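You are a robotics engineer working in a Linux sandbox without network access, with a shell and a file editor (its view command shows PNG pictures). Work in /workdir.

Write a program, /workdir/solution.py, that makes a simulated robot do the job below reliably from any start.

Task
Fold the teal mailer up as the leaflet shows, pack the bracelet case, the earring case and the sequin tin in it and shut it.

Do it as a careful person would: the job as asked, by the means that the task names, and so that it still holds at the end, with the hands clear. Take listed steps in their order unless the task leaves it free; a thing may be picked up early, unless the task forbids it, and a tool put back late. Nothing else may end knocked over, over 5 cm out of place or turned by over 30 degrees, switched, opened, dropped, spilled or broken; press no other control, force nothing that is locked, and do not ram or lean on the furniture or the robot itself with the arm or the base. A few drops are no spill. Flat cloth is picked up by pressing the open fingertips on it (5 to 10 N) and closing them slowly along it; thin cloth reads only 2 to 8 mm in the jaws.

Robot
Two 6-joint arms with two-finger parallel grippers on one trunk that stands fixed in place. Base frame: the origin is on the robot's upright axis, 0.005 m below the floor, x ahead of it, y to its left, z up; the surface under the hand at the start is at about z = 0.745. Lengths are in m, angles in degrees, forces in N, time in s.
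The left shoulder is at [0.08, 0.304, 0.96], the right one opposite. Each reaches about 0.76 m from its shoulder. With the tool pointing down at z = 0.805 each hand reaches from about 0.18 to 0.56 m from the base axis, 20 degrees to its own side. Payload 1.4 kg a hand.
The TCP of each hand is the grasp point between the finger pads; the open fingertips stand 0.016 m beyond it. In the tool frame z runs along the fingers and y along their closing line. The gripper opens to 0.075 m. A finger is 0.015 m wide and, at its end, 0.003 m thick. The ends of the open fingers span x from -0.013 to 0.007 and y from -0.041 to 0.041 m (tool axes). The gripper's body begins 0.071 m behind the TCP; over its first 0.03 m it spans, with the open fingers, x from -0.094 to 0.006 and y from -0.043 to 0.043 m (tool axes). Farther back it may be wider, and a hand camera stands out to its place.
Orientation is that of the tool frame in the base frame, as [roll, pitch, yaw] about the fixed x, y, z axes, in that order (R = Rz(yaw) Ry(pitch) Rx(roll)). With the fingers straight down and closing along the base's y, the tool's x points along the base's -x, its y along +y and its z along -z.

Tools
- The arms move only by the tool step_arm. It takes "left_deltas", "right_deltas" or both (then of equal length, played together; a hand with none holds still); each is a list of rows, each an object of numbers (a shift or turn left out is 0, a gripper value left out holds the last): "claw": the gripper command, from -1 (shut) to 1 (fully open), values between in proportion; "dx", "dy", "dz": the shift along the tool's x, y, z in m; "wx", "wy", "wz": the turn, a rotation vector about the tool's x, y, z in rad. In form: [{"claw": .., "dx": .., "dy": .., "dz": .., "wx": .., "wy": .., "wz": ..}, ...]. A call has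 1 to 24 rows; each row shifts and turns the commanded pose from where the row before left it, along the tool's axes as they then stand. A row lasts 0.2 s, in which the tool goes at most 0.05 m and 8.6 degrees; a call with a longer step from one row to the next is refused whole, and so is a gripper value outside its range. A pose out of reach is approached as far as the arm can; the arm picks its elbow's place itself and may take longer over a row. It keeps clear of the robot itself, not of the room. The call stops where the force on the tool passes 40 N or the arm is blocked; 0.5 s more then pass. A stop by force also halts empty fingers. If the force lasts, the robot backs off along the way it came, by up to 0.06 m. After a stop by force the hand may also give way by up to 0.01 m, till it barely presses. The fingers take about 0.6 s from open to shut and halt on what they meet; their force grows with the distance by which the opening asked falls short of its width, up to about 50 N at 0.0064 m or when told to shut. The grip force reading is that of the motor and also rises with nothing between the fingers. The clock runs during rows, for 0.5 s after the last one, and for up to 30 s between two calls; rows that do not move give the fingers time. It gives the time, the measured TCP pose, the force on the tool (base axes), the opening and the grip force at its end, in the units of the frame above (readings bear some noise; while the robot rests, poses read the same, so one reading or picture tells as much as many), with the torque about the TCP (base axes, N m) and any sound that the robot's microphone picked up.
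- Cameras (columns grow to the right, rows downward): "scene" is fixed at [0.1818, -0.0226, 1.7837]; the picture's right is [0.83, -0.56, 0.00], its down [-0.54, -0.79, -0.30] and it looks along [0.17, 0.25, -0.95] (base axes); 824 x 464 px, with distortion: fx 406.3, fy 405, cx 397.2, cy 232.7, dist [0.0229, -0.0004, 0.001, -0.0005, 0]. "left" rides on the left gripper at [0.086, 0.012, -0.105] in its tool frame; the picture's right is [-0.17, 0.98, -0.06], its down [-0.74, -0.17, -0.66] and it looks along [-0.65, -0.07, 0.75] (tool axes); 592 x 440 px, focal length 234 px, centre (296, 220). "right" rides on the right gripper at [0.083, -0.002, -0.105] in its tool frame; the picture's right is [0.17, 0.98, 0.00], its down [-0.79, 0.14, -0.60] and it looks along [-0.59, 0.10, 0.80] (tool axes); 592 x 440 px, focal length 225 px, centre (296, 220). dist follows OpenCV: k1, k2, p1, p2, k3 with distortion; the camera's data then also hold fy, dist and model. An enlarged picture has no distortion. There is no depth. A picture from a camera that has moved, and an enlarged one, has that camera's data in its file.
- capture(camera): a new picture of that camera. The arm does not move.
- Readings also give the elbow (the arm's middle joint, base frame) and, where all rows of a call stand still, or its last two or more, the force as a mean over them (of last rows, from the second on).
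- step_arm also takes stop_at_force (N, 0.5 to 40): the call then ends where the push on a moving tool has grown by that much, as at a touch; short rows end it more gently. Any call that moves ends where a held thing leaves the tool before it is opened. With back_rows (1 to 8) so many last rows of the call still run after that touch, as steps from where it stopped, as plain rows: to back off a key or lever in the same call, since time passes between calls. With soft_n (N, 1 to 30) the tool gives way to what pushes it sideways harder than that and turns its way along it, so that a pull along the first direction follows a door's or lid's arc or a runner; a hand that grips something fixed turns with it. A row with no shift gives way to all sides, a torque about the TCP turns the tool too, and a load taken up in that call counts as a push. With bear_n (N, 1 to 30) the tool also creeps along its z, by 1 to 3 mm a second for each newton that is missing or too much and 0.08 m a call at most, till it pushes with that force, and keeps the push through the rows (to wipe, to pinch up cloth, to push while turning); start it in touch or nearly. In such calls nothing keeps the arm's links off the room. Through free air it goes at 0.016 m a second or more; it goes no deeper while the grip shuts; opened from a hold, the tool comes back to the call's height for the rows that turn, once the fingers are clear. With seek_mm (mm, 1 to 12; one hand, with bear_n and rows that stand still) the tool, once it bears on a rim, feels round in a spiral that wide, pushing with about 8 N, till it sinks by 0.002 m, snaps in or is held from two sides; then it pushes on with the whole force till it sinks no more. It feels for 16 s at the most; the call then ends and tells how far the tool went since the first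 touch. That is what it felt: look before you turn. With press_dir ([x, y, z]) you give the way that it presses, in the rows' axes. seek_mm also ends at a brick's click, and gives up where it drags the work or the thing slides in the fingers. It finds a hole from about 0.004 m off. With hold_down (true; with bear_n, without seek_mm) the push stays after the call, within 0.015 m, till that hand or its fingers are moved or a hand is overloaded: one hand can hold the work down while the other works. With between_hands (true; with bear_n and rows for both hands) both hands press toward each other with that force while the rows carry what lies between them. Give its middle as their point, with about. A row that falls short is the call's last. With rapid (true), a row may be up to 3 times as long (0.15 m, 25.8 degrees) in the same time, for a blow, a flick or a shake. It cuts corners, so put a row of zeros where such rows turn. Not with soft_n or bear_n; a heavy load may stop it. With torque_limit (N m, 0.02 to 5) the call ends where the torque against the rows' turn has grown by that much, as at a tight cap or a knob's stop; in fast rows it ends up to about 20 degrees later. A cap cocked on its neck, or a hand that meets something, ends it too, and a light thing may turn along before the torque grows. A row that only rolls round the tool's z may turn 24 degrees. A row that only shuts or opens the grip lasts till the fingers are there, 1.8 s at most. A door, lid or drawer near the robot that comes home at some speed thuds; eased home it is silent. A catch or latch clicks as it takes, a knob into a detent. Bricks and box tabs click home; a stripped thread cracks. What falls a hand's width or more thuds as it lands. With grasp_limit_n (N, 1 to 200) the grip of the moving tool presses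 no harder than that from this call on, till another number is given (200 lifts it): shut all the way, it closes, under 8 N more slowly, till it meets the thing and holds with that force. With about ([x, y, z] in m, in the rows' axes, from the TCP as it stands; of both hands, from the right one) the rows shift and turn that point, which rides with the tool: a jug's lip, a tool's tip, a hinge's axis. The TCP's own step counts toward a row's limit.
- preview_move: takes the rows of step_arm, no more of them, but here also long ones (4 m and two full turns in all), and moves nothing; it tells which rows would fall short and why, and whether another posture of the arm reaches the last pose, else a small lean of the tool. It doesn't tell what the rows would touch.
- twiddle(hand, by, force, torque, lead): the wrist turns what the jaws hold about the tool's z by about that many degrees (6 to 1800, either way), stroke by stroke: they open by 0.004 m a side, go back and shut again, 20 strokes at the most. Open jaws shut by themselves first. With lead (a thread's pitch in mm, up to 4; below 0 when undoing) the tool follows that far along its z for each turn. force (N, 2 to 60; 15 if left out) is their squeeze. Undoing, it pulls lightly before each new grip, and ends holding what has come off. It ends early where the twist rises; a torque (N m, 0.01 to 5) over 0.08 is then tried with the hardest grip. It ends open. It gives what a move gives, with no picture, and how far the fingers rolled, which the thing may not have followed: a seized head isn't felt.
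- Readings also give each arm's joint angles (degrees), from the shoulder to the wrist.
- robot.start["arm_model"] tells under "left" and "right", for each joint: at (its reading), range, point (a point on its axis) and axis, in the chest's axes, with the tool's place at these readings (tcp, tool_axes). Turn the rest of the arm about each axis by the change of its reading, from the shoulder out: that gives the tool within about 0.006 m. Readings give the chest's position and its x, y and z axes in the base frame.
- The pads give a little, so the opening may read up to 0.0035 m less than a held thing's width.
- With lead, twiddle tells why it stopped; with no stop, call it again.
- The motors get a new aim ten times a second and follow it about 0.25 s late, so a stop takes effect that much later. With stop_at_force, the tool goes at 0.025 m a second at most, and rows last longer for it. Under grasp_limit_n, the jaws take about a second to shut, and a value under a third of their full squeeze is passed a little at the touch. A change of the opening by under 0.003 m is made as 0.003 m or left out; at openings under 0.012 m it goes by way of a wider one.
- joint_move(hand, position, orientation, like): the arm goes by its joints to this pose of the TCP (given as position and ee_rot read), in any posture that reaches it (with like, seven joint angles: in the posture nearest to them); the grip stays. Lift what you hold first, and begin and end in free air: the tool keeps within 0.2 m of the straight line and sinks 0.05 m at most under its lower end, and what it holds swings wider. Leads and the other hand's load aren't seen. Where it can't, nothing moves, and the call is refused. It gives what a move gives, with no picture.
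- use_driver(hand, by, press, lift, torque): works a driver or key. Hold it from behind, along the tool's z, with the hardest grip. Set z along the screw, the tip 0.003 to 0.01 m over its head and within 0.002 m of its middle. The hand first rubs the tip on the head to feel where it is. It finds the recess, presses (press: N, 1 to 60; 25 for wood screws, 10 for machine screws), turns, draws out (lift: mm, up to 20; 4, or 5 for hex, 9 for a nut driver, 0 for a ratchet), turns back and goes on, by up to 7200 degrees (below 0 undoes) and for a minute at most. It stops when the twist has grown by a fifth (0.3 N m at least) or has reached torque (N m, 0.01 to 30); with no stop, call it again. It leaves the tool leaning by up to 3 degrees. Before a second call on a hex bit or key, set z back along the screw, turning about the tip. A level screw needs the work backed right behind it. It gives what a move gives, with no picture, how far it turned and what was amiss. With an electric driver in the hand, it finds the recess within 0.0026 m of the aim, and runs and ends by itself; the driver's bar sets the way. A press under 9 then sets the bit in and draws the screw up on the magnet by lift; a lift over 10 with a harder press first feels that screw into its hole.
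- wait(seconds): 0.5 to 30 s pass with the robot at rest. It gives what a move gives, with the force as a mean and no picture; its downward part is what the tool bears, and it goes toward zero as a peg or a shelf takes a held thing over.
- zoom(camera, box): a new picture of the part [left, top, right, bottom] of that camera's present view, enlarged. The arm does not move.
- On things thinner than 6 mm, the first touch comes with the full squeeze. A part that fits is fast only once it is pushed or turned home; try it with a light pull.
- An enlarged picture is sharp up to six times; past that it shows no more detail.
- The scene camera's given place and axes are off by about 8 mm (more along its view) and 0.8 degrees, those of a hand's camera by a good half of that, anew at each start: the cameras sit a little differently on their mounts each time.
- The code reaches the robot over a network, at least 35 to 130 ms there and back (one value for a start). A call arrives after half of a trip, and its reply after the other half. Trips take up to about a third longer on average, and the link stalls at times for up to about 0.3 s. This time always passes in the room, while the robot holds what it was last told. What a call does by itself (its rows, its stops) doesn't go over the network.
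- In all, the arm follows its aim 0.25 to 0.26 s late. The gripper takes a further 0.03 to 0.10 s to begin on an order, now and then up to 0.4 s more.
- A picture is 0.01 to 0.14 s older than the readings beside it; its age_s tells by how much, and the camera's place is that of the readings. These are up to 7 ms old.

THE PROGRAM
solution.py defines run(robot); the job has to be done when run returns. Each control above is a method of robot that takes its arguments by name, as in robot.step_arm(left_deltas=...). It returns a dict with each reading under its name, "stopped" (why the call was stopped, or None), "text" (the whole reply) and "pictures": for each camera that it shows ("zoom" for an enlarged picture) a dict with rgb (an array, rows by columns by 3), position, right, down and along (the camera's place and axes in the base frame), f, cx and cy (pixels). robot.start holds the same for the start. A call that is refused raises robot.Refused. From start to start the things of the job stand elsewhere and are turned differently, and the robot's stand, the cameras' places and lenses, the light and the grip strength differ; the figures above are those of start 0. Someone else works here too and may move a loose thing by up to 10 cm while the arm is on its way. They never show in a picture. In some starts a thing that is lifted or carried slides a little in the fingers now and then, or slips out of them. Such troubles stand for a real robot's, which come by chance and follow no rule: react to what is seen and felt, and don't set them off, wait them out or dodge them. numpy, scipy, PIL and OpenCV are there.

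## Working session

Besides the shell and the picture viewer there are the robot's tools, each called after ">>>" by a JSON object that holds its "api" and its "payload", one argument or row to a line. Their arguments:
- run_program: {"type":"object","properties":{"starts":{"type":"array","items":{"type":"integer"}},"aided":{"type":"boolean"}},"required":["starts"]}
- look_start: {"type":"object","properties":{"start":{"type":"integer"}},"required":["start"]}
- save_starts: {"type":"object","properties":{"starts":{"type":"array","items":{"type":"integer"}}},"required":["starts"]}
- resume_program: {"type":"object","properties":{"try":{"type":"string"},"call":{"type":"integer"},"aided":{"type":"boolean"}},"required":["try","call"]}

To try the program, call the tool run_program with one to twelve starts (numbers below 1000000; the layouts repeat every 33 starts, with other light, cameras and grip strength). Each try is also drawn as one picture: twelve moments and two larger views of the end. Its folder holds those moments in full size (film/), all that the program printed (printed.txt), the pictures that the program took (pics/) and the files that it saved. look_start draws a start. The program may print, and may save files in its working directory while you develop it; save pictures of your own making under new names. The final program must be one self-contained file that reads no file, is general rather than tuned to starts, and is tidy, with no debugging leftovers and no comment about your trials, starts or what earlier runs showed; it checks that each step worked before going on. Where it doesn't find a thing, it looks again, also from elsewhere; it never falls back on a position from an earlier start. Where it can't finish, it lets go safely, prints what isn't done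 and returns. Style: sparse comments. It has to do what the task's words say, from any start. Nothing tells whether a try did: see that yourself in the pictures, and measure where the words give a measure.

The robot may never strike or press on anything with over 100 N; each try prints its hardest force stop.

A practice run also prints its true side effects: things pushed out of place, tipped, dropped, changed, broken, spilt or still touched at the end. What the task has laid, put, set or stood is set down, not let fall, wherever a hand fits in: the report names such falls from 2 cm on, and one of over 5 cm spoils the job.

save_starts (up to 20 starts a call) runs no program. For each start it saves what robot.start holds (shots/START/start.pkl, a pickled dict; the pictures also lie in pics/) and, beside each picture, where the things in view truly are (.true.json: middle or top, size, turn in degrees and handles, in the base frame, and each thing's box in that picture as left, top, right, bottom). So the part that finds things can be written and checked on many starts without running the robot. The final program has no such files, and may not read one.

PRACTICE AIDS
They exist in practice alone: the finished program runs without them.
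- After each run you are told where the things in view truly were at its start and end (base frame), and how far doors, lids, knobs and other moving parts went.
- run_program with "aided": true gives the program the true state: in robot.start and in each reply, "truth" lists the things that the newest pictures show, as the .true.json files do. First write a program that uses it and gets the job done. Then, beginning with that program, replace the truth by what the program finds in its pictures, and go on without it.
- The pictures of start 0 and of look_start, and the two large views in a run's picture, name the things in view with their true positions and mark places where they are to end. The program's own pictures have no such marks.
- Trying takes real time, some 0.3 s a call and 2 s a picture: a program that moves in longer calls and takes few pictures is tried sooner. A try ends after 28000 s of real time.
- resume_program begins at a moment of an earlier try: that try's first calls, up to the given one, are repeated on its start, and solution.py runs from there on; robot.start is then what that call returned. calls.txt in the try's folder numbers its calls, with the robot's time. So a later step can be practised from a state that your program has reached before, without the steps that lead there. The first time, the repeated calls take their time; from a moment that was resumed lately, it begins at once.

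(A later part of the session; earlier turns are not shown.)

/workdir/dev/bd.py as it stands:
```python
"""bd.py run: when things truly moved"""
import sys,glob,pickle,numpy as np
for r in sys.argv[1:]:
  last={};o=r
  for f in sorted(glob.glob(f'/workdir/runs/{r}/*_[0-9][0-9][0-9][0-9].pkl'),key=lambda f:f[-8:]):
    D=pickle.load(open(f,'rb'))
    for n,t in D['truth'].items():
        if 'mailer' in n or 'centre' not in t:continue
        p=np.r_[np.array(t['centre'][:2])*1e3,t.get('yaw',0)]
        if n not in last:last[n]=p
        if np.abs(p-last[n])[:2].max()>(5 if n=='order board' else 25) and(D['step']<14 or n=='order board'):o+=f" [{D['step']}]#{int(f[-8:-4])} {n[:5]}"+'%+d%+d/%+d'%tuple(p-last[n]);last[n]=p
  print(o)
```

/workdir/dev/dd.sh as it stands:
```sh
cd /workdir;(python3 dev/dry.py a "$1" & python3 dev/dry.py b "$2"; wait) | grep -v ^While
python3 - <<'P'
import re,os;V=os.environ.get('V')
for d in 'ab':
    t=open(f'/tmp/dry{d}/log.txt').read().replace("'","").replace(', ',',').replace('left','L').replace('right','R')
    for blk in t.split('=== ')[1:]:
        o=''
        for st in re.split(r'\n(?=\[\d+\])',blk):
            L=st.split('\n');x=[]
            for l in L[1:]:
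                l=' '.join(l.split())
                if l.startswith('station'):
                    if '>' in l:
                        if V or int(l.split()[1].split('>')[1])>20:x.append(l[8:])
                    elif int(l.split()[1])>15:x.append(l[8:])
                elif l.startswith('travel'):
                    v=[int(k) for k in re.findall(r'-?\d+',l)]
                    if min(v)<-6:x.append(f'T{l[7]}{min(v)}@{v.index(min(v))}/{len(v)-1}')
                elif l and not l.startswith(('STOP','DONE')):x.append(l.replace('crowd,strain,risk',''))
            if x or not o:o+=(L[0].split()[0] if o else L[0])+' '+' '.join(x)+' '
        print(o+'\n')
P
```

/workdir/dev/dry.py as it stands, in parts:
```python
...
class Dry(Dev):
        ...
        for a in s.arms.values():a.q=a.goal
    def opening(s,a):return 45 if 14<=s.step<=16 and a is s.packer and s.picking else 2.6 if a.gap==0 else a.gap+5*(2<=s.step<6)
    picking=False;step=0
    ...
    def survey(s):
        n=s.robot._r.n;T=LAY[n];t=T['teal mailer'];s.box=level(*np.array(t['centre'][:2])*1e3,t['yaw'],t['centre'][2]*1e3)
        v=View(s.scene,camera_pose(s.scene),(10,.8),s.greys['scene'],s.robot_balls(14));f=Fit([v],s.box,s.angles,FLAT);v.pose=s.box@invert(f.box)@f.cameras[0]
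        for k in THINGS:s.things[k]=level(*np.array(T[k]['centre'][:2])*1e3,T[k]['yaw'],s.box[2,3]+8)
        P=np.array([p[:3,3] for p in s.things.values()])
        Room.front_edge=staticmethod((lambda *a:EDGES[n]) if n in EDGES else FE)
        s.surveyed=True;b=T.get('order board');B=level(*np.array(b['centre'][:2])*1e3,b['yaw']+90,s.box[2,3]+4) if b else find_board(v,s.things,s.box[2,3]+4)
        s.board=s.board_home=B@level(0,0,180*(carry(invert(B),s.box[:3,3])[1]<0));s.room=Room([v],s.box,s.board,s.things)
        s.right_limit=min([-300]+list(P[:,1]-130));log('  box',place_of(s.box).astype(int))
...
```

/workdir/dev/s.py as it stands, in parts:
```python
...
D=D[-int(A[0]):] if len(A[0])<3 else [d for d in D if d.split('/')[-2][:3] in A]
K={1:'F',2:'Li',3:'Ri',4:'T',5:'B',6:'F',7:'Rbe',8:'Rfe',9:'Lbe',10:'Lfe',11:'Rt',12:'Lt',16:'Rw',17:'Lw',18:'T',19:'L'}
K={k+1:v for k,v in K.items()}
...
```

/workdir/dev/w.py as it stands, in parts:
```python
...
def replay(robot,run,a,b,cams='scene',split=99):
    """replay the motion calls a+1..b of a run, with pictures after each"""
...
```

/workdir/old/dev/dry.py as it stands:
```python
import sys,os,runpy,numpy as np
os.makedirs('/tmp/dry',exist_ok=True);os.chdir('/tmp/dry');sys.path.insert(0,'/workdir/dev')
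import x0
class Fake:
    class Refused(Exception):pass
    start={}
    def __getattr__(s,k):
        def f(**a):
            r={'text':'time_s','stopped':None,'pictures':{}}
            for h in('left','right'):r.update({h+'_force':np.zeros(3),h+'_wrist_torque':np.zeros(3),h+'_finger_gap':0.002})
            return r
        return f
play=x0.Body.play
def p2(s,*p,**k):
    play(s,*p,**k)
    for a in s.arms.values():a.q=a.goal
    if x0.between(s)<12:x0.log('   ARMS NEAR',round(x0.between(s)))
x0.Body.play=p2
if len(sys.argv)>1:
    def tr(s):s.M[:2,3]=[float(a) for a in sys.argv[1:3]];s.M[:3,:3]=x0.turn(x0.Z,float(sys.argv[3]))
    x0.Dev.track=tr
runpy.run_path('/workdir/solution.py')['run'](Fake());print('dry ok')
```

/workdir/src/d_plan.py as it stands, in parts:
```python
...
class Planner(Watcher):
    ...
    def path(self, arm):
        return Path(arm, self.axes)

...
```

```bash
cd /workdir && cat dev/w.py; cat dev/st.sh; cat dev/rp.sh
sed -i 's/14<=s.step<=16/16<=s.step<=18/' dev/dry.py
python3 - <<'P'
import re
p='/workdir/dev/s.py';t=open(p).read()
t=t.replace("11:'Rt',12:'Lt',16:'Rw',17:'Lw',18:'T',19:'L'}","11:'Rt',12:'Lt',13:'Rt',14:'Lt',18:'Rw',19:'Lw',20:'T',21:'L'}")
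open(p,'w').write(t)
P
sed -i "s/D\['step'\]<14/D['step']<16/" dev/bd.py
```

```text
"""Development wrapper: logging, truth, dumps, checkpoints."""
import os,traceback
exec(open('/workdir/dev/lib.py').read())
from devkit import log,Spy,truthline
LONG={'front':'front wall','back':'back wall','lid':'lid','tuck':'tuck flap'}
for _s in SIGN:
    for k,v in {'front ear':'front ear','back ear':'back ear','outer':'outer wall','top':'wall top','inner':'inner wall','wing':'lid wing'}.items():LONG[f'{_s} {k}']=f'{_s} {v}'
from devkit import SHORT
JL=open('joints.txt','w')
class Dev(Job):
    TRUTH=False;DUMP=True;STOP=True;TRACE=();CAM='zoom'
    def play(s,path,**k):
        super().play(path,**k);fn=[f.name for f in traceback.extract_stack()];a=path.arm
        print(json.dumps([s.robot.n,a.name,[f for f in fn if f not in('play','steer','follow')][-1]]+[np.round(x,2).tolist() for x in(a.goal,a.q,a.slack,a.load,path.rows[-1][0]-path.rows[max(-2,-len(path.rows))][0],s.reply[a.name+'_force'])]),file=JL,flush=True)
        if set(fn)&set(s.TRACE) and 'travel' not in fn:
            a=path.arm
            T={}
            for c in s.CAM.split():
                if c=='zoom':Job.scene_view(s,carry(s.box,skin(s.angles)))
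                else:s.robot.capture(camera={'own':a.name,'other':s.other(a).name}.get(c,c))
                T|={t['name']:t for t in s.robot.last['truth']}
            B=s.true_box(T['teal mailer']) if 'teal mailer' in T else s.box
            log(f'    ~{s.robot.n}',[f for f in fn if f not in('play','steer','follow')][-1],a.name[0],carry(invert(B@s.mirror),a.tip()[:3,3]).round().astype(int),'lag',((a.tip()-a.tip(a.goal))[:3,3]@s.axes[:3,:3]).round().astype(int),'g%.0f'%s.opening(a),'F',(np.array(s.reply[a.name+'_force'])@s.axes[:3,:3]).round().astype(int),truthline(T.values()))
    def fresh(s):
        return {t['name']:t for r in s.seen for t in r.get('truth') or []}
    def hand_view(s,*a,**k):
        v=super().hand_view(*a,**k);s.keep(v,a[0].name);return v
    def scene_view(s,*a,**k):
        v=super().scene_view(*a,**k);s.keep(v,'scene');return v
    def keep(s,v,name):
        s.seen.append({'truth':s.robot.last.get('truth')});p=dict(v.picture);p['rgb']=cv2.imencode('.png',p['rgb'])[1]
        s.shots.append((name,p,v.pose,v.doubt[::3],s.greys[name],s.robot_balls(0),[(a.q,s.opening(a)) for a in s.arms.values()]))
    def dump(s,kind,**k):
        if s.DUMP:pickle.dump(dict(k,shots=s.shots,truth=s.fresh(),step=s.step,side=s.side,shift=s.shift),open(f'{kind}_{s.robot.n:04d}.pkl','wb'))
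    def true_box(s,t):return s.shift@level(*np.array(t['centre'][:2])*1e3,t['yaw'],s.z0)
    def survey(s):
        s.seen,s.shots=[],[];super().survey();T=s.fresh()
        if T:
            t=T['teal mailer'];s.z0=t['centre'][2]*1e3
            yaw=heading(np.subtract(T['teal mailer right wall top']['centre'],T['teal mailer left wall top']['centre']))
            s.shift=s.box@invert(level(*np.array(t['centre'][:2])*1e3,yaw,s.z0));log('  box err',s.box[:3,3]-np.array(t['centre'])*1e3,round(wrap(place_of(s.box)[2]-yaw),2),t['foot_top_z'])
        log('  box',place_of(s.box),'edge %d %.2f'%s.room.edge,'things',[n[:3] for n in s.things]);s.dump('survey',box=s.box)
    def calibrate(s,S):
        e={a:a.eye for a in s.arms.values()};super().calibrate(S);S=s.sight(S)
        E=np.array([(invert(a.tip(q))@s.box@c@invert(a.eye))[:3,3] for a,q,c in S])
        log('  cal',len(S),E.std(0),*[x for a in e for x in(a.offset,(a.eye-e[a])[:3,3])])
    def look(s,*arms,**k):
        s.seen,s.shots=[],[];prior=(s.box,dict(s.angles),s.doubt.copy());
        try:fit=super().look(*arms,**k)
        finally:T=s.fresh();s.dump('look',prior=prior,drift=s.drift.copy(),unsure=k.get('unsure',()))
        o=f'  #{s.robot.n} '+(truthline(T.values()) if T else '%d,%d y%d '%tuple(place_of(s.box))+' '.join(f'{SHORT[LONG[n]]}={a:.0f}' for n,a in s.angles.items() if abs(a)>2))+f' |{fit.matched},{fit.share:.2f}'
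        if 'teal mailer' in T:
            B=s.true_box(T['teal mailer']);e=place_of(invert(B)@s.box);o+=' e%.0f,%.0f,%.0f'%tuple(e)
            if s.TRUTH and (np.abs(e)>[3,3,1.5]).any():s.box=B;o+='!'
        for n in HINGES:
            t=T.get('teal mailer '+LONG[n])
            if t and 'now' in t:
                if abs(s.angles[n]-t['now'])>3.5 and not(n.split()[0] in s.latched and s.locked(n.split()[0]) and 'wing' not in n):o+=f" {SHORT[LONG[n]]}{s.angles[n]-t['now']:+.0f}"
                if s.TRUTH:s.angles[n]=t['now']
        log(o);return fit
    def note_thing(s,name,views,*a):
        ok=super().note_thing(name,views,*a);t=s.robot.truth.get(name)
        if s.step>0:
            s.shots=s.shots[-len(views):];s.dump('thing',name=name,box=s.box)
            if t and ok:
                e=place_of(invert(s.shift@level(*np.array(t['centre'][:2])*1e3,t['yaw']))@s.things[name]);p=THINGS[name][2];e[2]=(e[2]+p/2)%p-p/2;log('  thing',name,e)
        return ok
    def pack(s,name):
        super().pack(name);t=s.robot.truth.get(name)
        if t:log('  ',name,carry(invert(s.true_box(s.robot.truth['teal mailer']))@s.shift,np.array(t['centre'])*1e3),'tilt',t['tilt'])
    def report_grip(s,arm,lean,width):
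        P=invert(s.axes)@arm.tip();log('   probe %.1f: +%.1f f%.0f dz%.1f Fz%.0f'%(lean,s.opening(arm)-width,s.reply[arm.name+'_finger_force'],abs(P[2,1])*70,s.reply[arm.name+'_force'][2]))
    def report(s,staying,best,stages,arguments):
        f=lambda A:','.join(str(getattr(a,'name',[a])[0]) for a in A if np.ndim(a)==0 and not callable(a))
        if stages:log('  station %.0f>%.0f'%(staying,best),*[g.args[0].name[0].upper()+'%d,%d,%d'%tuple(place_of(g.args[-1][-1])) for g in stages])
        else:log('  station %.0f'%staying,s.side[0],f(arguments))
    def station(s,plan,variants,home=HOME,**k):
        A=super().station(plan,variants,home,**k);P={a:placed(s.mirror,np.array(k)) for a,k in plan(*A).items()};B=s.box[None]
        c=[s.crowding(B)[0],s.strain(P,B)[0],s.risk(P,B)[0]]
        if sum(c)>10:
            card=cKDTree(carry(s.box,skin(s.angles)));W=[a.balls(a.inverse(s.box@p),40) for a,p in P.items()];o=''
            low=lambda n,x,t:f' {n}{x.min():.0f}@{[int(i) for i in np.unravel_index(x.argmin(),x.shape)]}' if x.min()<t else ''
            for (a,p),b in zip(P.items(),W):o+=' '+a.name[0]+':'+low('ease',a.ease(s.box@p),4)+low('room',clearance(s.room.obstacles,b,RADII),10)+low('card',clearance(card,b,RADII)[:,LINKS],7)+low('edge',s.room.depth((s.box@p)[:,:3,3])+999*(p[:,2,3]>=3),48)
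            if len(W)==2:o+=low('arms',np.minimum(spacing(W[0],W[1][:1]),spacing(W[1][:1],W[0]))[:,LINKS],14)
            log('    crowd,strain,risk',np.int32(c),o)
        return A
    TRIES=0
    def attempt(s,name,work,done,hinges):
        if not s.TRIES:return super().attempt(name,work,done,hinges)
        for _ in range(s.TRIES):
            work()
            if done():return True
    def recover(s,h):
        e=sys.exc_info()[1]
        if s.STOP:raise
        log('  TROUBLE',repr(e),'<'.join(f'{f.name}:{f.lineno}' for f in traceback.extract_tb(e.__traceback__)[::-1][:5]));super().recover(h)
    def save(s):
        r=s.robot;s.robot=None;s.seen,s.shots=[],[];pickle.dump((r.n,r.truth,s.__dict__),open(f'ck{s.step:02d}.pkl','wb'));s.robot=r
def main(robot,ck=None,until=99,cls=Dev,only=None,**flags):
    for k,v in flags.items():setattr(cls,k,v)
    if ck:
        job=cls.__new__(cls);n,T,job.__dict__=pickle.load(open('/workdir/runs/'+ck,'rb'));job.robot=Spy(robot,n);job.robot.truth=T
        for a in job.arms.values():a.__class__=Arm
        for k,v in dict(packer=None,right_limit=-348,failed=[],chosen=None,seated=set()).items():job.__dict__.setdefault(k,v)
        if 'locked' in job.__dict__:job.latched=job.__dict__.pop('locked')
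    else:job=cls(Spy(robot));job.step=0;job.shift=np.eye(4);job.seen,job.shots=[],[]
    t0=time.time()
    for i,(name,*rest) in list(enumerate(job.steps()))[job.step:until]:
        if only and i not in only:continue
        job.step=i;job.save();log(f'[{i}] {name} #{job.robot.n} t={job.robot.t:.0f} real={time.time()-t0:.0f}')
        try:ok=job.attempt(name,*rest)
        except Exception as e:
            log('FAIL',repr(e),'<'.join(f'{f.name}:{f.lineno}' for f in traceback.extract_tb(e.__traceback__)[::-1][:6]));ok=False
        if not ok:log('STOPPED at',i,name);break
    else:job.step=i+1;job.save();log(f'DONE #{job.robot.n} t={job.robot.t:.0f} real={time.time()-t0:.0f}')
    return job

def replay(robot,run,a,b,cams='scene',split=99):
    """replay the motion calls a+1..b of a run, with pictures after each"""
    r=Spy(robot,a);f=open(f'/workdir/runs/{run}/calls.pkl','rb');box=None
    while True:
        n,k,A=pickle.load(f)
        if k=='zoom':box=A
        if n>a and k not in('capture','zoom'):
            key=[x for x in A if 'deltas' in x];parts=[dict(A,**{key[0]:A[key[0]][i:i+split]}) for i in range(0,len(A[key[0]]),split)] if key else [A]
            for P in parts:
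                getattr(r,k)(**P);T={}
                for c in cams.split():T|={t['name']:t for t in (r.zoom(**box) if c=='zoom' else r.capture(camera=c))['truth']}
                log(n,truthline(T.values()))
        if n>=b:break
# st.sh run step [step2]: log of these steps; X = regex of fields to drop
sed -n "/^\[$2\]/,/^\[$((${3:-$2}+1))\]/p" /workdir/runs/$1/log.txt | grep -v probe | sed -E "s/ [LR][tw]=-?[01]\b//g; s/ [LR]i=2[0-9]//g; s/,7[0-9][0-9] y/ y/; s/ (${X:-zz})[=+-]+[0-9]+//g; s/^ +//" | cut -c1-${W:-170} | head -${N:-40}
echo "import sys;sys.path.insert(0,'/workdir/dev');import w
def run(robot): w.replay(robot,$1)" > /workdir/solution.py
```

```bash
cd /workdir && time bash dev/dd.sh "[4]" "[8]"
```

```text
start 4  [0] FAIL UFuncTypeError(<ufunc subtract>,(dtype(<U13),dtype(float64),None)) find_board:308<survey:31<attempt:817<attempt:89<main:111 

start 8  [0] box [342 377 -92] [5] 547>30 L342,449,-92 [16] grasp l 0,20 [17] grasp l 0,16 [18] grasp l 0,16 

real	1m32.723s
user	1m29.589s
sys	0m1.252s
```

```bash
cd /workdir && sed -i 's/else find_board(v,s.things,s.box\[2,3\]+4)/else find_board(v,list(P),s.box[2,3]+4)/' dev/dry.py && time bash dev/dd.sh "[4]" "[13]"; cat src/c_sight.py
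```

```text
start 4  [0] box [431 388 -49] [2] TR-12@0/2 [7] 574>23 L357,280,-31 49>23 L480,235,-31 [8] 9337>21 L405,218,-139 FAIL Trouble(the R hand cannot reach [302.0,119.0,811.0]) solve:253<line:324<shift:327<push_back_ear:327<fold_ear:308<attempt:817 

start 13  [0] box [471 214 -88] [5] TL-16@0/14 [6] TR-26@41/41 [16] grasp r 0,16 [17] grasp r 0,24 [18] grasp r 16,40 



# ------------------------------------------------------------------- sight

def tint(rgb):
    """Red and blue against green, as logarithms."""
    light = np.log(rgb.astype(np.float32) + 8)
    return light[..., ::2] - light[..., 1:2]


def grey_of(picture):
    colours = tint(picture["rgb"])
    return np.median(colours[(picture["rgb"].max(-1) > 70) & (np.abs(colours[..., 0]) < 0.4)], axis=0)


def pick(image, pixels, outside=0):
    """The image's values at these pixels."""
    grid = np.float32(pixels).reshape(-1, *pixels.shape[-2:])
    values = cv2.remap(image, grid, None, cv2.INTER_LINEAR, borderValue=outside)
    return values.reshape(pixels.shape[:-1] + image.shape[2:])


def project(lens, points):
    """Pixels of points that are given in a camera's axes."""
    x, y = np.moveaxis(np.clip(points[..., :2] / np.maximum(points[..., 2:], 1), -3, 3), -1, 0)
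    k1, k2, p1, p2, k3 = np.zeros(5) if lens.get("dist") is None else lens["dist"]
    square = x * x + y * y
    bulge = 1 + square * (k1 + square * (k2 + square * k3)) + 2 * (p1 * y + p2 * x)
    return np.stack([(x * bulge + p2 * square) * lens["f"] + lens["cx"] - 0.5,
                     (y * bulge + p1 * square) * lens.get("fy", lens["f"]) + lens["cy"] - 0.5], -1)


class View:
    """A picture, the pose of its camera, and how far that pose may be off (mm, degrees)."""

    def __init__(self, picture, pose, doubt, grey, balls):
        self.picture, self.pose, self.doubt = picture, pose, np.repeat(doubt, 3)
        self.rgb = cv2.GaussianBlur(picture["rgb"].astype(np.float32), (0, 0), 0.7)
        self.tint = tint(self.rgb) - np.float32(grey)
        self.teal = np.clip((-self.tint[..., 0] - 0.15) / 0.2, 0, 1)
        self.green = np.maximum(self.rgb[..., 1] - self.rgb[..., 0] * np.float32(np.exp(-grey[0])), 0)
        y, x = np.indices(self.teal.shape)[:, 2::4, 2::4] + 0.5
        self.rays = unit(np.stack([x - picture["cx"], y - picture["cy"], 0 * x + picture["f"]], -1))
        self.hidden = self.covered(balls)

    def pixels(self, points):
        return project(self.picture, carry(invert(self.pose), points))

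    def covered(self, balls):
        """Where these balls stand in the way."""
        middles, radii = carry(invert(self.pose), balls[:, :3]), balls[:, 3]
        tangent = (middles ** 2).sum(1) - radii ** 2
        apart_from_lens = tangent > 30 ** 2
        met = (self.rays @ middles[apart_from_lens].T > np.sqrt(tangent[apart_from_lens])).any(-1)
        return cv2.resize(cv2.dilate(np.float32(met), np.ones((3, 3))), self.teal.shape[::-1])

    def mismatch(self, panels):
        """How much of the picture is teal beside these panels, or not teal on them, as a share of its teal."""
        seen = self.hidden[2::4, 2::4] < 0.5
        teal = self.teal[2::4, 2::4][seen]
        return np.abs(teal - np.isfinite(cast(panels, np.zeros(3), self.rays[seen]))).sum() / (teal.sum() + 800)

    def edges(self, box, angles, change, span):
        """The edge points in sight.

        For each: how it shifts with each unknown, how well each shift suits, its panel, its share of the
        picture's edge there, and whether it is bound to show.
        """
        into = invert(self.pose @ nudge(change))
        panels = into @ box @ fold(angles)
        own = panels[EDGE_PANEL]
        points, outward, normal = each(own, EDGE) + own[:, :3, 3], each(own, EDGE_OUT), own[:, :3, 2]
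        facing = -(unit(points) * normal).sum(1)
        face = normal * np.sign(facing)[:, None]
        cut = EDGE_NEIGHBOUR < 0
        bared = cut & ((unit(points) * outward).sum(1) < -0.3)
        points = points + HALF_CARD * face
        pixels = project(self.picture, points)
        rates = np.stack([project(self.picture, points + axis) - pixels for axis in np.eye(3)], 1)
        across = unit((np.cross(normal, outward)[..., None] * rates).sum(1)[:, ::-1] * [1, -1])
        across *= np.sign(((outward[..., None] * rates).sum(1) * across).sum(1))[:, None]
        slope = (rates * across[:, None]).sum(-1)

        def depth(shift):
            return cast(panels, np.zeros(3), unit(points + shift * unit(slope)))

        lone = np.isinf(depth(3.5)) & np.isinf(depth(7))
        bent = (normal * panels[EDGE_NEIGHBOUR, :3, 2]).sum(1) < cos(35)
        keep = ((cut | bent) & (bared | (np.abs(facing) > 0.08)) & (points[:, 2] > 30) & (depth(-2.5) < np.inf)
                & (depth(0) > length(points) - 6) & (pick(self.hidden, pixels, 1) < 0.5))
        keep[0] |= not keep.any()

        axes = np.vstack([panels[0, :3, 2], each(panels[1:], np.cross([PANELS[n][2] for n in HINGES], Z))])
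        pivots = each(panels, np.array([place * way for _, place, way, _ in PANELS.values()])) + panels[:, :3, 3]
        turning = np.radians((np.cross(axes, points[:, None] - pivots) * slope[:, None]).sum(-1))
        turning[:, 1:] *= HANGS_ON[EDGE_PANEL]
        shifts = np.c_[slope @ panels[0, :3, :2], turning, -slope, np.radians(np.cross(slope, points))]
        pixels, ends = pixels[keep], (lone | bared)[keep]
        shares = 1 / np.exp(-cdist(pixels, pixels, "sqeuclidean") / 32).sum(1)
        profiles = self.profiles(pixels, across[keep], span, ends[:, None], lone[keep, None])
        return shifts[keep], profiles, EDGE_PANEL[keep], shares, ends

    def profiles(self, pixels, across, span, ends, lone):
        """How much like the card's edge the picture looks, each half pixel along these lines."""
        line = pixels[:, None] + np.arange(-span - 4, span + 4.1, 0.5)[:, None] * across[:, None]
        green, teal, hidden = pick(self.green, line), pick(self.teal, line), pick(self.hidden, line, 1)

        def at(values, shift):
            return values[:, 8 + shift:values.shape[1] - 8 + shift]

        drop = (at(green, -2) - at(green, 2)) / (np.maximum(at(green, -5), at(green, 5)) + 8)
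        match = np.where(ends, np.maximum(drop, 0), np.abs(drop)) * at(teal, -5) * (1 - 0.8 * lone * at(teal, 8))
        return np.where(at(hidden, 0) > 0.5, 0.1, np.tanh(match))


def search(shifts, profiles, state, doubt):
    """The change of the unknowns that puts the most edge points on edges."""
    middle, rows = profiles.shape[1] // 2, np.arange(len(profiles))[:, None]
    width = middle // 8 | 1
    merit = np.pad(cv2.blur(cv2.dilate(np.float32(profiles), np.ones((1, width))), (width, 1)), ((0, 0), (1, 1)))
    singles = np.eye(len(state))[:, None] * np.linspace(-3, 3, 61)[:, None]
    places = np.array(list(product(np.linspace(-2.5, 2.5, 15), repeat=3))) @ np.eye(len(state))[:3]
    step = np.zeros(len(state))
    for moves in [places, *singles[3:3 + len(HINGES)], places / 5]:
        trials = step + moves * doubt
        cells = np.clip(2 * shifts @ trials.T + middle + 1.5, 0, 2 * middle + 2).astype(int)
        step = trials[np.argmax(merit[rows, cells].sum(0) - (((state + trials) / doubt) ** 2).sum(1))]
    return step


def polish(shifts, profiles, state, doubt):
    """The change of the unknowns that brings edge points onto the nearest edges, and the doubt that is left."""
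    middle, rows = profiles.shape[1] // 2, np.arange(len(profiles))
    peak = np.argmax((profiles * (1 - 0.4 * np.abs(np.linspace(-1, 1, 2 * middle + 1))))[:, 1:-1], 1) + 1
    before, best, after = (profiles[rows, peak + k] for k in (-1, 0, 1))
    miss = (peak - middle + np.clip((after - before) / np.maximum(4 * best - 2 * before - 2 * after, 1e-3), -1, 1)) / 2
    step = np.zeros(len(state))
    for _ in range(4):
        weight = (best > 0.15) * best / (1 + (middle / 6) ** 2) / (1 + ((miss - shifts @ step) * 8 / middle) ** 2)
        spread = np.linalg.inv(shifts.T * weight @ shifts + np.diag(doubt ** -2.0))
        step = spread @ (shifts.T * weight @ miss - state / doubt ** 2)
    return step, np.sqrt(np.diag(spread)), best


class Fit:
    """The mailer's model laid on the edges in some views. The doubt is that of its x, y, yaw and hinges."""

    def __init__(self, views, box, angles, doubt):
        count = len(doubt)
        doubt = np.concatenate([doubt] + [view.doubt for view in views])
        state = np.zeros(len(doubt))
        for span in (60, 40, 24, 12, 7, 4, 3):
            self.box = box @ level(*state[:3])
            self.angles = {name: angles[name] + change for name, change in zip(HINGES, state[3:])}
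            changes = state[count:].reshape(-1, 6)
            self.cameras = [view.pose @ nudge(change) for view, change in zip(views, changes)]
            found = [view.edges(self.box, self.angles, change, span) for view, change in zip(views, changes)]
            shifts = np.vstack([np.c_[own[:, :count], np.kron(which, own[:, count:])]
                                for which, (own, *_) in zip(np.eye(len(views)), found)])
            _, profiles, panels, shares, ends = map(np.concatenate, zip(*found))
            if span > 20:
                state += search(shifts, profiles, state, doubt)
            else:
                step, left, match = polish(shifts, profiles, state, doubt)
                state += step
        shown = np.clip((match - 0.1) / 0.2, 0, 1)
        merit = shares * (shown - np.where(ends, 0.65, 0.42))
        self.doubt, self.share = left[:count], np.average(shown, weights=shares * ends + 1e-9)
        self.suspicion = -(merit * ends) @ HANGS_ON[panels]
        mismatch = sum(view.mismatch(invert(camera) @ self.box @ fold(self.angles))
                       for view, camera in zip(views, self.cameras))
        self.score = merit.sum() - 300 * mismatch
        self.matched = int(shown.sum())


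# -------------------------------------------------------------------- room

CELL = 4
GRID = np.stack(np.meshgrid(np.arange(0, 940, CELL), np.arange(-760, 900, CELL), 0.0, indexing="ij"), -1)[:, :, 0]
MOUNTS = np.array([[60, y, z, 62] for y in (-300, 300) for z in (870, 930, 990)])


def disc(radius):
    return cv2.getStructuringElement(cv2.MORPH_ELLIPSE, (2 * radius + 1,) * 2)


def from_above(view, height):
    """The pixels of a level grid, and which of its cells the robot leaves in sight."""
    cells, lens = GRID + height * Z, view.pose[:3, 3]
    pixels = view.pixels(cells)
    seen = pick(view.hidden, pixels, 1) < 0.05
    for top in (800, 850):
        x, y, _ = np.moveaxis(cells + (lens - cells) * (top - height) / (lens[2] - height), -1, 0)
        seen &= (x > 165) | (np.abs(y) > 445)
    return pixels, seen


def shading(view, height):
    """The colours of a level grid, how sharply they change, and which cells are in sight."""
    pixels, seen = from_above(view, height)
    light = np.log(cv2.GaussianBlur(pick(view.rgb, pixels), (0, 0), 0.7) + 8)
    return light, cv2.morphologyEx(light, cv2.MORPH_GRADIENT, disc(1)).max(-1), cv2.erode(np.uint8(seen), disc(3)) > 0


def find_mailer(view, box, angles, yaws):
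    """The pose at which the mailer's shape covers the most teal, or None."""
    height, lens = box[2, 3], view.pose[:3, 3] - box[:3, 3]
    pixels, seen = from_above(view, height)
    teal = (pick(view.teal, pixels) > 0.5) & (pick(view.tint, pixels)[..., 1] < 0.3)
    votes = np.float32(seen * (2.0 * teal - 1))
    outlines = [carry(pose, outline) for pose, outline in zip(fold(angles), OUTLINES)]
    best, pose = 0.2, None
    for yaw in yaws:
        card = np.zeros((171, 171), np.float32)
        for outline in outlines:
            rays = outline @ turn(Z, yaw).T - lens
            cv2.fillPoly(card, [np.int32((lens - rays * lens[2] / rays[:, 2:])[:, 1::-1] / CELL + 85.5)], 1)
        score = cv2.filter2D(votes, -1, 2 * card - cv2.dilate(card, disc(4)), borderType=cv2.BORDER_CONSTANT)
        if score.max() / card.sum() > best:
            best, pose = score.max() / card.sum(), level(*GRID.reshape(-1, 3)[score.argmax(), :2], yaw, height)
    return pose


class Room:
    """The table's front edge and what stands on the table beside the mailer."""

    def __init__(self, views, box, board, things):
        self.height = box[2, 3]
        colours, contrast = np.full(GRID.shape, np.nan, np.float32), np.full(GRID.shape[:2], np.inf)
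        for view in views:
            light, steps, seen = shading(view, self.height)
            colours[seen], contrast[seen] = np.fmax(colours, light)[seen], np.minimum(contrast, steps)[seen]
        card = cv2.dilate(np.uint8(panel_at(carry(invert(box), GRID)) >= 0), disc(3)) > 0
        colours[card] = np.nan
        self.edge = self.front_edge(colours, box)
        rough = np.uint8((contrast > 0.13) & np.isfinite(contrast) & ~card & (self.depth(GRID) > 16))
        _, labels, stats, _ = cv2.connectedComponentsWithStats(rough)
        self.clutter = (rough > 0) & (stats[labels, cv2.CC_STAT_AREA] > 25)
        cells = GRID[::2, ::2][self.clutter[::2, ::2]]
        cells = cells[np.any(np.abs(carry(invert(board), cells))[:, :2] > BOARD_HALF[:2] + 45, 1)]
        cells = np.vstack([cells + 4 * Z] + [cells[::2] + z * Z for z in range(25, 200, 25)]) + self.height * Z
        self.fixed = np.vstack([cells, carry(board, BOARD_SKIN)])
        self.set_out(board, things)

    def set_out(self, board, things):
        rims = [carry(pose, rim(name)) for name, pose in things.items()]
        self.obstacles = cKDTree(np.vstack([self.fixed, carry(board, BOARD_SKIN), *rims]))

    @staticmethod
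    def front_edge(colours, box):
        """The line x = a + b y across which the colour changes the most steadily."""
        a, b = np.meshgrid(np.arange(100, 420, 3.0), np.arange(-0.4, 0.4, 0.01))
        y = np.arange(-450, 750, 8.0)
        cells = (np.stack(np.broadcast_arrays(y, a[..., None] + b[..., None] * y), -1) - GRID[0, 0, 1::-1]) / CELL
        step = np.abs(pick(colours, cells + [0, 1.5], np.nan) - pick(colours, cells - [0, 1.5], np.nan)).max(-1)
        beyond = np.abs(pick(colours, cells + [0, 9], np.nan) - pick(colours, cells + [0, 2], np.nan)).max(-1)
        score = np.nansum(np.minimum(step, 0.2) - np.minimum(beyond, 0.2) - 0.04, -1)
        score[a + b * box[1, 3] > box[0, 3] - 50] = 0
        best = score.argmax()
        return (a.flat[best], b.flat[best]) if score.max() > 1 else (150.0, 0.0)

    def depth(self, points):
        """How far points lie behind the table's front edge."""
        return points[..., 0] - self.edge[0] - self.edge[1] * points[..., 1]


# ------------------------------------------------------------------ things

THICK, BOARD = 17, 9
BOARD_HALF = np.array([145, 50, 0])
BOARD_SKIN = np.mgrid[-1:1:31j, -1:1:11j, :1].reshape(3, -1).T * BOARD_HALF
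# Length, width, the turn after which it looks the same, and tint.
THINGS = {
    "bracelet case": (100, 40, 180, (0.27, 0.49)),
    "earring case": (50, 50, 90, (0.86, 0.03)),
    "sequin tin": (44, 44, 15, (0.21, -0.77)),
}
COMPASS = turn(Z, np.arange(0, 360, 15)) @ X


def corners(name):
    """The corners of a thing's coloured part, from the middle of its underside."""
    long, wide, period, _ = THINGS[name]
    if period < 90:
        return np.vstack([(wide / 2 - 2.5) * COMPASS + THICK * Z, (wide / 2 - 0.5) * COMPASS + 10 * Z])
    return np.array(list(product((-long / 2, long / 2), (-wide / 2, wide / 2), (4, THICK))))


def rim(name):
    """Points round a thing's top."""
    long, wide, period, _ = THINGS[name]
    ring = COMPASS if period < 90 else COMPASS / np.abs(COMPASS).max(1)[:, None]
    return ring * [long / 2, wide / 2, 0] + THICK * Z


def find_board(view, points, height):
    """The pose at which the board's outline lies on sharp edges and takes in the most of these points."""
    def outline(margin, middle):
        ends = (BOARD_HALF + margin) * [[1, 1, 0], [1, -1, 0], [-1, -1, 0], [-1, 1, 0]] @ turn(Z, yaw).T
        return [np.int32((ends + middle)[:, 1::-1] / CELL + 0.5)]

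    _, steps, seen = shading(view, height)
    votes, best, pose = np.float32(np.where(seen, np.minimum(steps, 0.4), 0.15)), -np.inf, None
    for yaw in range(0, 180, 2):
        inner, outer = (cv2.polylines(np.zeros((85, 85)), outline(margin, 42 * CELL), True, 1) for margin in (-2, 16))
        score = cv2.filter2D(votes, -1, inner / inner.sum() - 0.5 * outer / outer.sum())
        for point in points:
            score += cv2.fillPoly(0 * votes, outline(-12, point - GRID[0, 0]), 0.1)
        if score.max() > best:
            best, pose = score.max(), level(*GRID.reshape(-1, 3)[score.argmax(), :2], yaw, height)
    return pose


def patches(view, name, distance):
    """Outlines of the patches that have a thing's colour. From high above, the tin may glare instead."""
    *_, period, colour = THINGS[name]
    along = view.tint @ np.float32(unit(colour))
    masks = [(along > 0.45 * length(colour)) & (along > cos(28) * length(view.tint))]
    masks += [view.rgb[..., 0] > light for light in (205, 228, 248) if period < 90 and distance > 500]
    for mask in masks:
        mask = cv2.morphologyEx(np.uint8(mask), cv2.MORPH_CLOSE, disc(1 + int(4 * view.picture["f"] / distance)))
        yield from sorted(cv2.findContours(mask, cv2.RETR_EXTERNAL, cv2.CHAIN_APPROX_NONE)[0], key=len)[-20:]


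def find_thing(view, name, height):
    """For each patch of its colour: how badly that suits its shape (mm), and the pose that it gives."""
    lens, ways = view.picture, COMPASS[:, :2].T
    for patch in patches(view, name, view.pose[2, 3] - height):
        rays = np.c_[patch[:, 0] - [lens["cx"], lens["cy"]], np.full(len(patch), lens["f"])] @ view.pose[:3, :3].T
        scales = (height + THICK - view.pose[2, 3]) / np.minimum(rays[:, 2:], -1e-3)
        middle, size, yaw = cv2.minAreaRect(np.float32(view.pose[:2, 3] + scales * rays[:, :2]))
        if min(size) < 28 or max(size) > 1.6 * THINGS[name][0] or scales.mean() > 4:
            continue
        guess, extent = level(*middle, yaw + 90 * np.argmax(size), height), (patch[:, 0] @ ways).max(0) + 0.4

        def misfit(change):
            return scales.mean() * ((view.pixels(carry(guess @ level(*change), corners(name))) @ ways).max(0) - extent)

        result = least_squares(misfit, np.zeros(3), x_scale=5, max_nfev=12)
        yield result.fun.std() + abs(result.fun.mean()) / 4, guess @ level(*result.x)
real	1m14.280s
user	1m57.765s
sys	0m2.277s
```

```bash
cd /workdir && X='[LR][bf]e|L|T' N=40 bash dev/st.sh 106_start8 12; echo; X='[LR][bf]e|[LR][oti]' N=40 bash dev/st.sh 106_start6 19 20
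```

```text
[12] lock the right wall #427 t=793 real=1026
station 46>7 L403,195,-53
#430 384,189 y-83 B=80 F=84 |468,0.96 e2,-2,0 Lt-4 Li+6
#437 419,186 y-56 B=80 F=86 |528,0.97 e1,-4,-0 Lt-4 Li+6
station 2 r 32
#443 419,186 y-56 F=86 |844,0.95 e-0,-2,-0 Lt-4 Rt-6 Ri+8
#469 421,184 y-56 F=89 Ri=16 Ro=43 |693,0.94 e3,-2,-0 Lt-5
#485 421,184 y-56 B=81 F=89 Ro=31 Rt=32 |591,0.93 e3,-2,-0 Lt-5 Rt+22 Ri-21
#505 415,196 y-58 B=80 F=85 Ri=14 Ro=60 Rt=22 |728,0.85 e1,-3,-0 Lt-4 Li+6 Rt-27
station 4 r 32
#510 415,196 y-58 F=85 Ri=14 Ro=46 Rt=18 |899,0.89 e1,-3,-0 Lt-4 Li+7 Ro+15 Rt-23
#518 415,195 y-58 B=80 F=89 Ri=15 Ro=49 Rt=19 |632,0.89 e3,-3,0 Lt-5 Ro+11 Rt-20
#537 410,222 y-60 B=79 F=86 Ri=11 Ro=59 Rt=22 |716,0.87 e0,-3,-0 Lt-5 Li+6 Rt-29
station 7 r 32
#542 410,222 y-60 F=86 Ri=10 Ro=45 Rt=16 |923,0.92 e1,-4,-0 Lt-5 Li+6 Ro+14 Rt-23
#549 410,220 y-60 B=79 F=89 Ri=10 Ro=45 Rt=16 |647,0.88 e2,-3,-0 Lt-5 Ro+13 Rt-23
#569 367,272 y-63 B=78 F=86 Ri=18 Ro=14 Rt=38 |608,0.91 e1,-2,-0 Lt-5 Li+6 Rt+4 Ri-4
station 400>9 L398,134,-52
#572 367,272 y-63 B=78 F=86 |490,0.95 e1,-3,-0 Lt-6 Li+5
#579 410,129 y-55 B=79 F=86 |505,0.95 e0,-3,0 Lt-5 Li+6
station 3 r 20
#586 410,129 y-55 F=86 Ri=18 Ro=14 Rt=38 |858,0.95 e0,-2,0 Lt-5 Rt+6
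#611 411,128 y-55 F=89 Ri=10 Ro=40 Rt=28 |707,0.95 e4,-3,-0 Lt-5 Rt+13 Ri-14
#627 411,129 y-55 B=80 F=89 Ri=14 Ro=29 Rt=38 |649,0.94 e2,-4,0 Lt-5 Rt+14 Ri-12
#647 404,142 y-65 B=78 F=84 Ri=14 Ro=46 Rt=37 |711,0.90 e1,-4,-1 Lt-4 Li+8 Ro+4 Rt-24 Ri+15
station 45>8 L406,148,-54
#651 404,142 y-65 B=78 F=84 |508,0.95 e2,-4,-1 Lt-5 Li+8
#659 420,141 y-57 B=78 F=86 |533,0.95 e1,-5,0 Lt-5 Li+7
station 4 r 20
#666 420,141 y-57 F=86 Ri=14 Ro=40 Rt=37 |918,0.96 e3,-5,0 Lt-5 Li+7 Ro+6 Rt-23 Ri+17
#673 420,140 y-57 B=78 F=89 Ri=14 Ro=40 Rt=37 |616,0.93 e3,-4,0 Lt-6 Ro+4 Rt-22 Ri+18
#693 416,125 y-55 B=83 F=86 Ri=72 Ro=52 Rt=41 |727,0.97 e1,-4,0 Lt-5 Li+7 Rt+10 Ri-11
station 6 r 20
#698 416,125 y-55 F=86 Ri=72 Ro=52 Rt=41 |1002,0.94 e0,-5,-0 Lt-5 Rt+10 Ri-8
#706 417,126 y-55 B=83 F=89 Ri=72 Ro=51 Rt=41 |666,0.92 e-1,-4,0 Lt-5 Rt+10 Ri-7
#726 411,132 y-53 B=83 F=86 Ri=72 Ro=52 Rt=41 |744,0.95 e1,-3,0 Lt-6 Li+6 Rt+11 Ri-11
STOPPED at 12 lock the right wall

[19] fold the tuck flap #751 t=1346 real=2017
station 1 l l
#754 425,63 y-78 B=90 F=90 L=-8 Lw=93 Rw=94 T=18 |572,0.90 e0,-1,-0
#760 434,62 y-79 B=90 L=-10 Lw=93 Rw=94 T=61 |642,0.92 e3,3,-0
[20] shut the lid #760 t=1368 real=2046
station 1 l l
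#763 434,62 y-79 B=90 L=-10 Lw=93 Rw=94 T=61 |614,0.89 e4,3,0
#782 467,71 y-82 F=91 L=51 Lw=93 Rw=93 T=49 |655,0.95 e0,1,-0
station 2 l l
#785 467,71 y-82 F=91 L=51 Lw=93 Rw=93 T=49 |439,0.92 e-0,0,0 T-6
#804 502,73 y-83 F=91 L=53 Lw=93 Rw=93 T=50 |660,0.90 e2,1,0
station 4 l l
#807 502,73 y-83 F=91 L=53 Lw=93 Rw=93 T=50 |457,0.88 e1,1,0 T-6 Rw+4
#826 539,76 y-86 F=91 L=54 Lw=93 Rw=93 T=52 |680,0.93 e2,0,0 Rw+5
station 12>5 L430,33,-86
#830 542,77 y-87 B=91 F=91 L=75 Lw=93 Rw=93 T=52 |471,0.88 e1,1,0 Rw+5
TROUBLE Trouble('the jaws missed the card') clamp:317<take_front:371<tow:380<station:291<station:78
#839 542,76 y-87 Rw=93 |438,0.94 e-1,-2,0 Rw+6
station 10>5 L430,37,-87
#843 553,77 y-89 F=91 L=76 Lw=93 Rw=93 T=52 |471,0.87 e1,2,-0 Rw+7
TROUBLE Trouble('the mailer has moved') confirm:309<approach:302<tow:379<station:291<station:78
#848 557,77 y-90 Rw=93 |501,0.94 e-1,-1,0 Rw+10
station 523>5 L414,37,-90
#851 560,29 y-81 B=91 F=91 L=65 Lw=93 Rw=93 T=54 |392,0.82 e3,-2,-0 T-9 Rw+10
TROUBLE Trouble('the mailer has moved') confirm:309<approach:302<tow:379<station:291<station:78
#856 560,27 y-81 Rw=93 T=54 |440,0.95 e-2,-2,0 T-6 Rw+13
STOPPED at 20 shut the lid
```

```bash
cd /workdir && cat dev/devkit.py | head -80; cat > solution.py <<'E'
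import sys;sys.path.insert(0,'/workdir/dev');import w
def run(robot):
    if robot.start['time_s']>1200: w.replay(robot,'106_start6',760,779,'zoom left',99)
    else: w.replay(robot,'106_start8',427,500,'zoom right',99)
E
```

```text
import pickle,numpy as np,time
np.set_printoptions(suppress=True,precision=1,linewidth=220)
LOG=open('log.txt','w');TRACE=open('trace.txt','w');CALLS=open('calls.pkl','wb')
def log(*a): print(*a,file=LOG);LOG.flush()
SHORT={'front wall':'F','back wall':'B','lid':'L','tuck flap':'T'}
for s in('left','right'):
    for k,v in {'front ear':'fe','back ear':'be','outer wall':'o','wall top':'t','inner wall':'i','lid wing':'w'}.items():SHORT[s+' '+k]=s[0].upper()+v
def truthline(tr):
    o=[]
    for t in tr:
        n=t['name']
        if n=='teal mailer':o.insert(0,"%.0f,%.0f,%.0f"%tuple(np.array(t['centre'])*1e3)+f" y{t['yaw']:.0f}"+(f" t{t['tilt']}" if t['tilt'] else ''))
        elif n[12:] in SHORT and abs(t.get('now',0))>.5:o.append(f"{SHORT[n[12:]]}={t['now']:.0f}")
    return ' '.join(o[:1]+sorted(o[1:]))
class Spy:
    """Counts calls, keeps replies and logs what is unusual."""
    def __init__(s,robot,n=0):s._r=robot;s.start=robot.start;s.Refused=robot.Refused;s.n=n;s.truth={};s.calls=[];s.t=0;s._tr(robot.start)
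    def _tr(s,r):
        for t in r.get('truth') or []:s.truth[t['name']]=t
    def __getattr__(s,k):
        f=getattr(s._r,k)
        def g(**a):
            try:r=f(**a)
            except s.Refused as e:log('   REFUSED',k,str(e)[:200]);raise
            s.n+=1;pickle.dump((s.n,k,a),CALLS);CALLS.flush();s._tr(r);s.t=r.get('time_s',s.t);s.last=r
            if r.get('truth'):print(f'#{s.n}',truthline(r['truth']),file=TRACE,flush=True)
            if k not in('capture','zoom'):
                x=[l for l in r['text'].split('\n') if not l.startswith(('time_s','left_','right_','chest','left joints allow','right joints allow','stops so far'))]
                if x:log(f'  #{s.n} !!',' | '.join(x)[:300])
            return r
        return g
```

>>> {"api": "resume_program", "payload": {
  "try": "106_start6",
  "call": 760,
  "aided": true
}}

```text
start 6: the program ran to its end; ended at 1398 s after 51 calls; force stops 1, the hardest at 40 N; side effects: none; picture: runs/111_start6/film.png
truly, at the start (base frame, m): teal mailer middle [0.407, 0.087, 0.748], turned -100.0 degrees; bracelet case middle [0.309, -0.118, 0.765], turned 21.0 degrees; teal mailer inside top [0.411, 0.086, 0.749], turned -100.0 degrees; earring case middle [0.408, -0.137, 0.765], turned -26.0 degrees; sequin tin middle [0.497, -0.183, 0.765], turned -108.0 degrees; teal mailer front wall middle [0.316, 0.104, 0.748], turned to 0.0 degrees (shut 90.0, open 0.0); order board middle [0.384, -0.146, 0.752], turned 69.0 degrees; teal mailer right front ear middle [0.295, -0.017, 0.748], turned to -0.0 degrees (shut 90.0, open 0.0); teal mailer right inner wall middle [0.371, -0.109, 0.748], turned to -0.0 degrees (shut 90.0, open 0.0); teal mailer right wall top middle [0.377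, -0.075, 0.748], turned to -0.0 degrees (shut 90.0, open 0.0); teal mailer left front ear middle [0.339, 0.224, 0.748], turned to -0.0 degrees (shut 90.0, open 0.0); teal mailer right outer wall middle [0.384, -0.041, 0.748], turned to 0.0 degrees (shut 90.0, open 0.0); teal mailer left outer wall middle [0.431, 0.215, 0.748], turned to -0.0 degrees (shut 90.0, open 0.0); teal mailer right back ear middle [0.475, -0.05, 0.748], turned to 0.0 degrees (shut 90.0, open 0.0); teal mailer left wall top middle [0.437, 0.249, 0.748], turned to -0.0 degrees (shut 90.0, open 0.0); teal mailer back wall middle [0.499, 0.07, 0.748], turned to 0.0 degrees (shut 90.0, open 0.0)
truly, at the end (base frame, m): teal mailer middle [0.448, 0.063, 0.748], turned -79.0 degrees; teal mailer lid middle [0.449, 0.063, 0.809], turned to 91.1 degrees (shut 90.0, open 0.0); teal mailer left wall top middle [0.43, 0.156, 0.811], turned to 81.4 degrees (shut 90.0, open 0.0); teal mailer front wall middle [0.388, 0.051, 0.779], turned to 89.3 degrees (shut 90.0, open 0.0); teal mailer tuck flap middle [0.391, 0.052, 0.778], turned to 88.4 degrees (shut 90.0, open 0.0); teal mailer left lid wing middle [0.432, 0.147, 0.785], turned to 92.9 degrees (shut 90.0, open 0.0); teal mailer left front ear middle [0.396, 0.15, 0.778], turned to 89.5 degrees (shut 90.0, open 0.0); teal mailer left inner wall middle [0.431, 0.153, 0.781], turned to 97.8 degrees (shut 90.0, open 0.0); teal mailer right wall top middle [0.467, -0.03, 0.812], turned to 72.6 degrees (shut 90.0, open 0.0); teal mailer left outer wall middle [0.429, 0.16, 0.78], turned to 89.6 degrees (shut 90.0, open 0.0); teal mailer back wall middle [0.508, 0.075, 0.78], turned to 91.1 degrees (shut 90.0, open 0.0); teal mailer right inner wall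 middle [0.466, -0.027, 0.782], turned to 106.5 degrees (shut 90.0, open 0.0); teal mailer right outer wall middle [0.467, -0.033, 0.78], turned to 89.8 degrees (shut 90.0, open 0.0); order board middle [0.376, -0.139, 0.751], turned 71.0 degrees
truly, parts that move: teal mailer front wall turns from 90 (shut) to 0 (open) degrees: 0 at the start, 0 to 146.9 on the way, 89.3 at the end; teal mailer right front ear turns from 90 (shut) to 0 (open) degrees: -0 at the start, -22.1 to 156 on the way, 89.6 at the end; teal mailer right inner wall turns from 90 (shut) to 0 (open) degrees: -0 at the start, -0.1 to 121.2 on the way, 106.5 at the end; teal mailer right wall top turns from 90 (shut) to 0 (open) degrees: -0 at the start, -0.3 to 95.7 on the way, 72.6 at the end; teal mailer left front ear turns from 90 (shut) to 0 (open) degrees: -0 at the start, -22.1 to 157.4 on the way, 89.5 at the end; teal mailer right outer wall turns from 90 (shut) to 0 (open) degrees: 0 at the start, 0 to 90.4 on the way, 89.8 at the end; teal mailer left outer wall turns from 90 (shut) to 0 (open) degrees: -0 at the start, -0.1 to 90.4 on the way, 89.6 at the end; teal mailer right back ear turns from 90 (shut) to 0 (open) degrees: 0 at the start, -50.3 to 159.2 on the way, 89.6 at the end
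```

>>> {"api": "resume_program", "payload": {
  "try": "106_start8",
  "call": 427,
  "aided": true
}}

```text
start 8: the program ran to its end; ended at 919 s after 186 calls; force stops 0; side effects: mailer right side is still touched; mailer right inner is still touched; picture: runs/112_start8/film.png
truly, at the start (base frame, m): teal mailer middle [0.342, 0.377, 0.739], turned -92.0 degrees; bracelet case middle [0.446, -0.093, 0.755], turned 143.0 degrees; teal mailer inside top [0.346, 0.377, 0.74], turned -92.0 degrees; earring case middle [0.344, -0.093, 0.755], turned -27.0 degrees; sequin tin middle [0.272, -0.1, 0.755], turned -167.0 degrees; teal mailer right outer wall middle [0.339, 0.247, 0.739], turned to 0.0 degrees (shut 90.0, open 0.0); teal mailer right wall top middle [0.338, 0.212, 0.739], turned to 0.0 degrees (shut 90.0, open 0.0); teal mailer right back ear middle [0.431, 0.252, 0.739], turned to 0.0 degrees (shut 90.0, open 0.0); teal mailer back wall middle [0.435, 0.374, 0.739], turned to -0.0 degrees (shut 90.0, open 0.0); teal mailer right front ear middle [0.247, 0.257, 0.739], turned to -0.0 degrees (shut 90.0, open 0.0); order board middle [0.366, -0.101, 0.742], turned -84.0 degrees; teal mailer front wall middle [0.25, 0.379, 0.739], turned to 0.0 degrees (shut 90.0, open 0.0); teal mailer right inner wall middle [0.337, 0.178, 0.739], turned to 0.0 degrees (shut 90.0, open 0.0); teal mailer right lid wing middle [0.525, 0.261, 0.739], turned to 0.0 degrees (shut 90.0, open 0.0); teal mailer lid middle [0.527, 0.372, 0.739], turned to 0.0 degrees (shut 90.0, open 0.0); teal mailer left outer wall middle [0.346, 0.507, 0.739], turned to 0.0 degrees (shut 90.0, open 0.0)
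truly, at the end (base frame, m): teal mailer middle [0.41, 0.19, 0.739], turned -55.0 degrees; bracelet case middle [0.446, -0.093, 0.755], turned 143.0 degrees; teal mailer inside top [0.413, 0.192, 0.74], turned -55.0 degrees; earring case middle [0.344, -0.093, 0.755], turned -27.0 degrees; sequin tin middle [0.272, -0.1, 0.755], turned -167.0 degrees; teal mailer right front ear middle [0.437, 0.092, 0.77], turned to 90.0 degrees (shut 90.0, open 0.0); teal mailer right wall top middle [0.465, 0.113, 0.802], turned to 81.7 degrees (shut 90.0, open 0.0); teal mailer right inner wall middle [0.463, 0.115, 0.772], turned to 98.7 degrees (shut 90.0, open 0.0); teal mailer right outer wall middle [0.467, 0.11, 0.771], turned to 90.4 degrees (shut 90.0, open 0.0); teal mailer right back ear middle [0.496, 0.134, 0.772], turned to 90.0 degrees (shut 90.0, open 0.0); teal mailer front wall middle [0.359, 0.154, 0.77], turned to 88.5 degrees (shut 90.0, open 0.0); teal mailer back wall middle [0.463, 0.227, 0.77], turned to 84.0 degrees (shut 90.0, open 0.0); teal mailer right lid wing middle [0.544, 0.149, 0.86], turned to 0.4 degrees (shut 90.0, open 0.0); teal mailer lid middle [0.48, 0.239, 0.859], turned to -10.6 degrees (shut 90.0, open 0.0); teal mailer left front ear middle [0.325, 0.25, 0.77], turned to 82.6 degrees (shut 90.0, open 0.0); teal mailer left back ear middle [0.384, 0.292, 0.772], turned to 81.8 degrees (shut 90.0, open 0.0)
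truly, parts that move: teal mailer right outer wall turns from 90 (shut) to 0 (open) degrees: 0 at the start, -0.1 to 90.4 on the way, 90.4 at the end; teal mailer right wall top turns from 90 (shut) to 0 (open) degrees: 0 at the start, -1.5 to 97.5 on the way, 81.7 at the end; teal mailer right back ear turns from 90 (shut) to 0 (open) degrees: 0 at the start, -66.6 to 155.2 on the way, 90 at the end; teal mailer back wall turns from 90 (shut) to 0 (open) degrees: -0 at the start, -0 to 157.6 on the way, 84 at the end; teal mailer right front ear turns from 90 (shut) to 0 (open) degrees: -0 at the start, -29 to 158.9 on the way, 90 at the end; teal mailer front wall turns from 90 (shut) to 0 (open) degrees: 0 at the start, 0 to 149.2 on the way, 88.5 at the end; teal mailer right inner wall turns from 90 (shut) to 0 (open) degrees: 0 at the start, 0 to 112.5 on the way, 98.7 at the end; teal mailer right lid wing turns from 90 (shut) to 0 (open) degrees: 0 at the start, 0 to 0.4 on the way, 0.4 at the end
```

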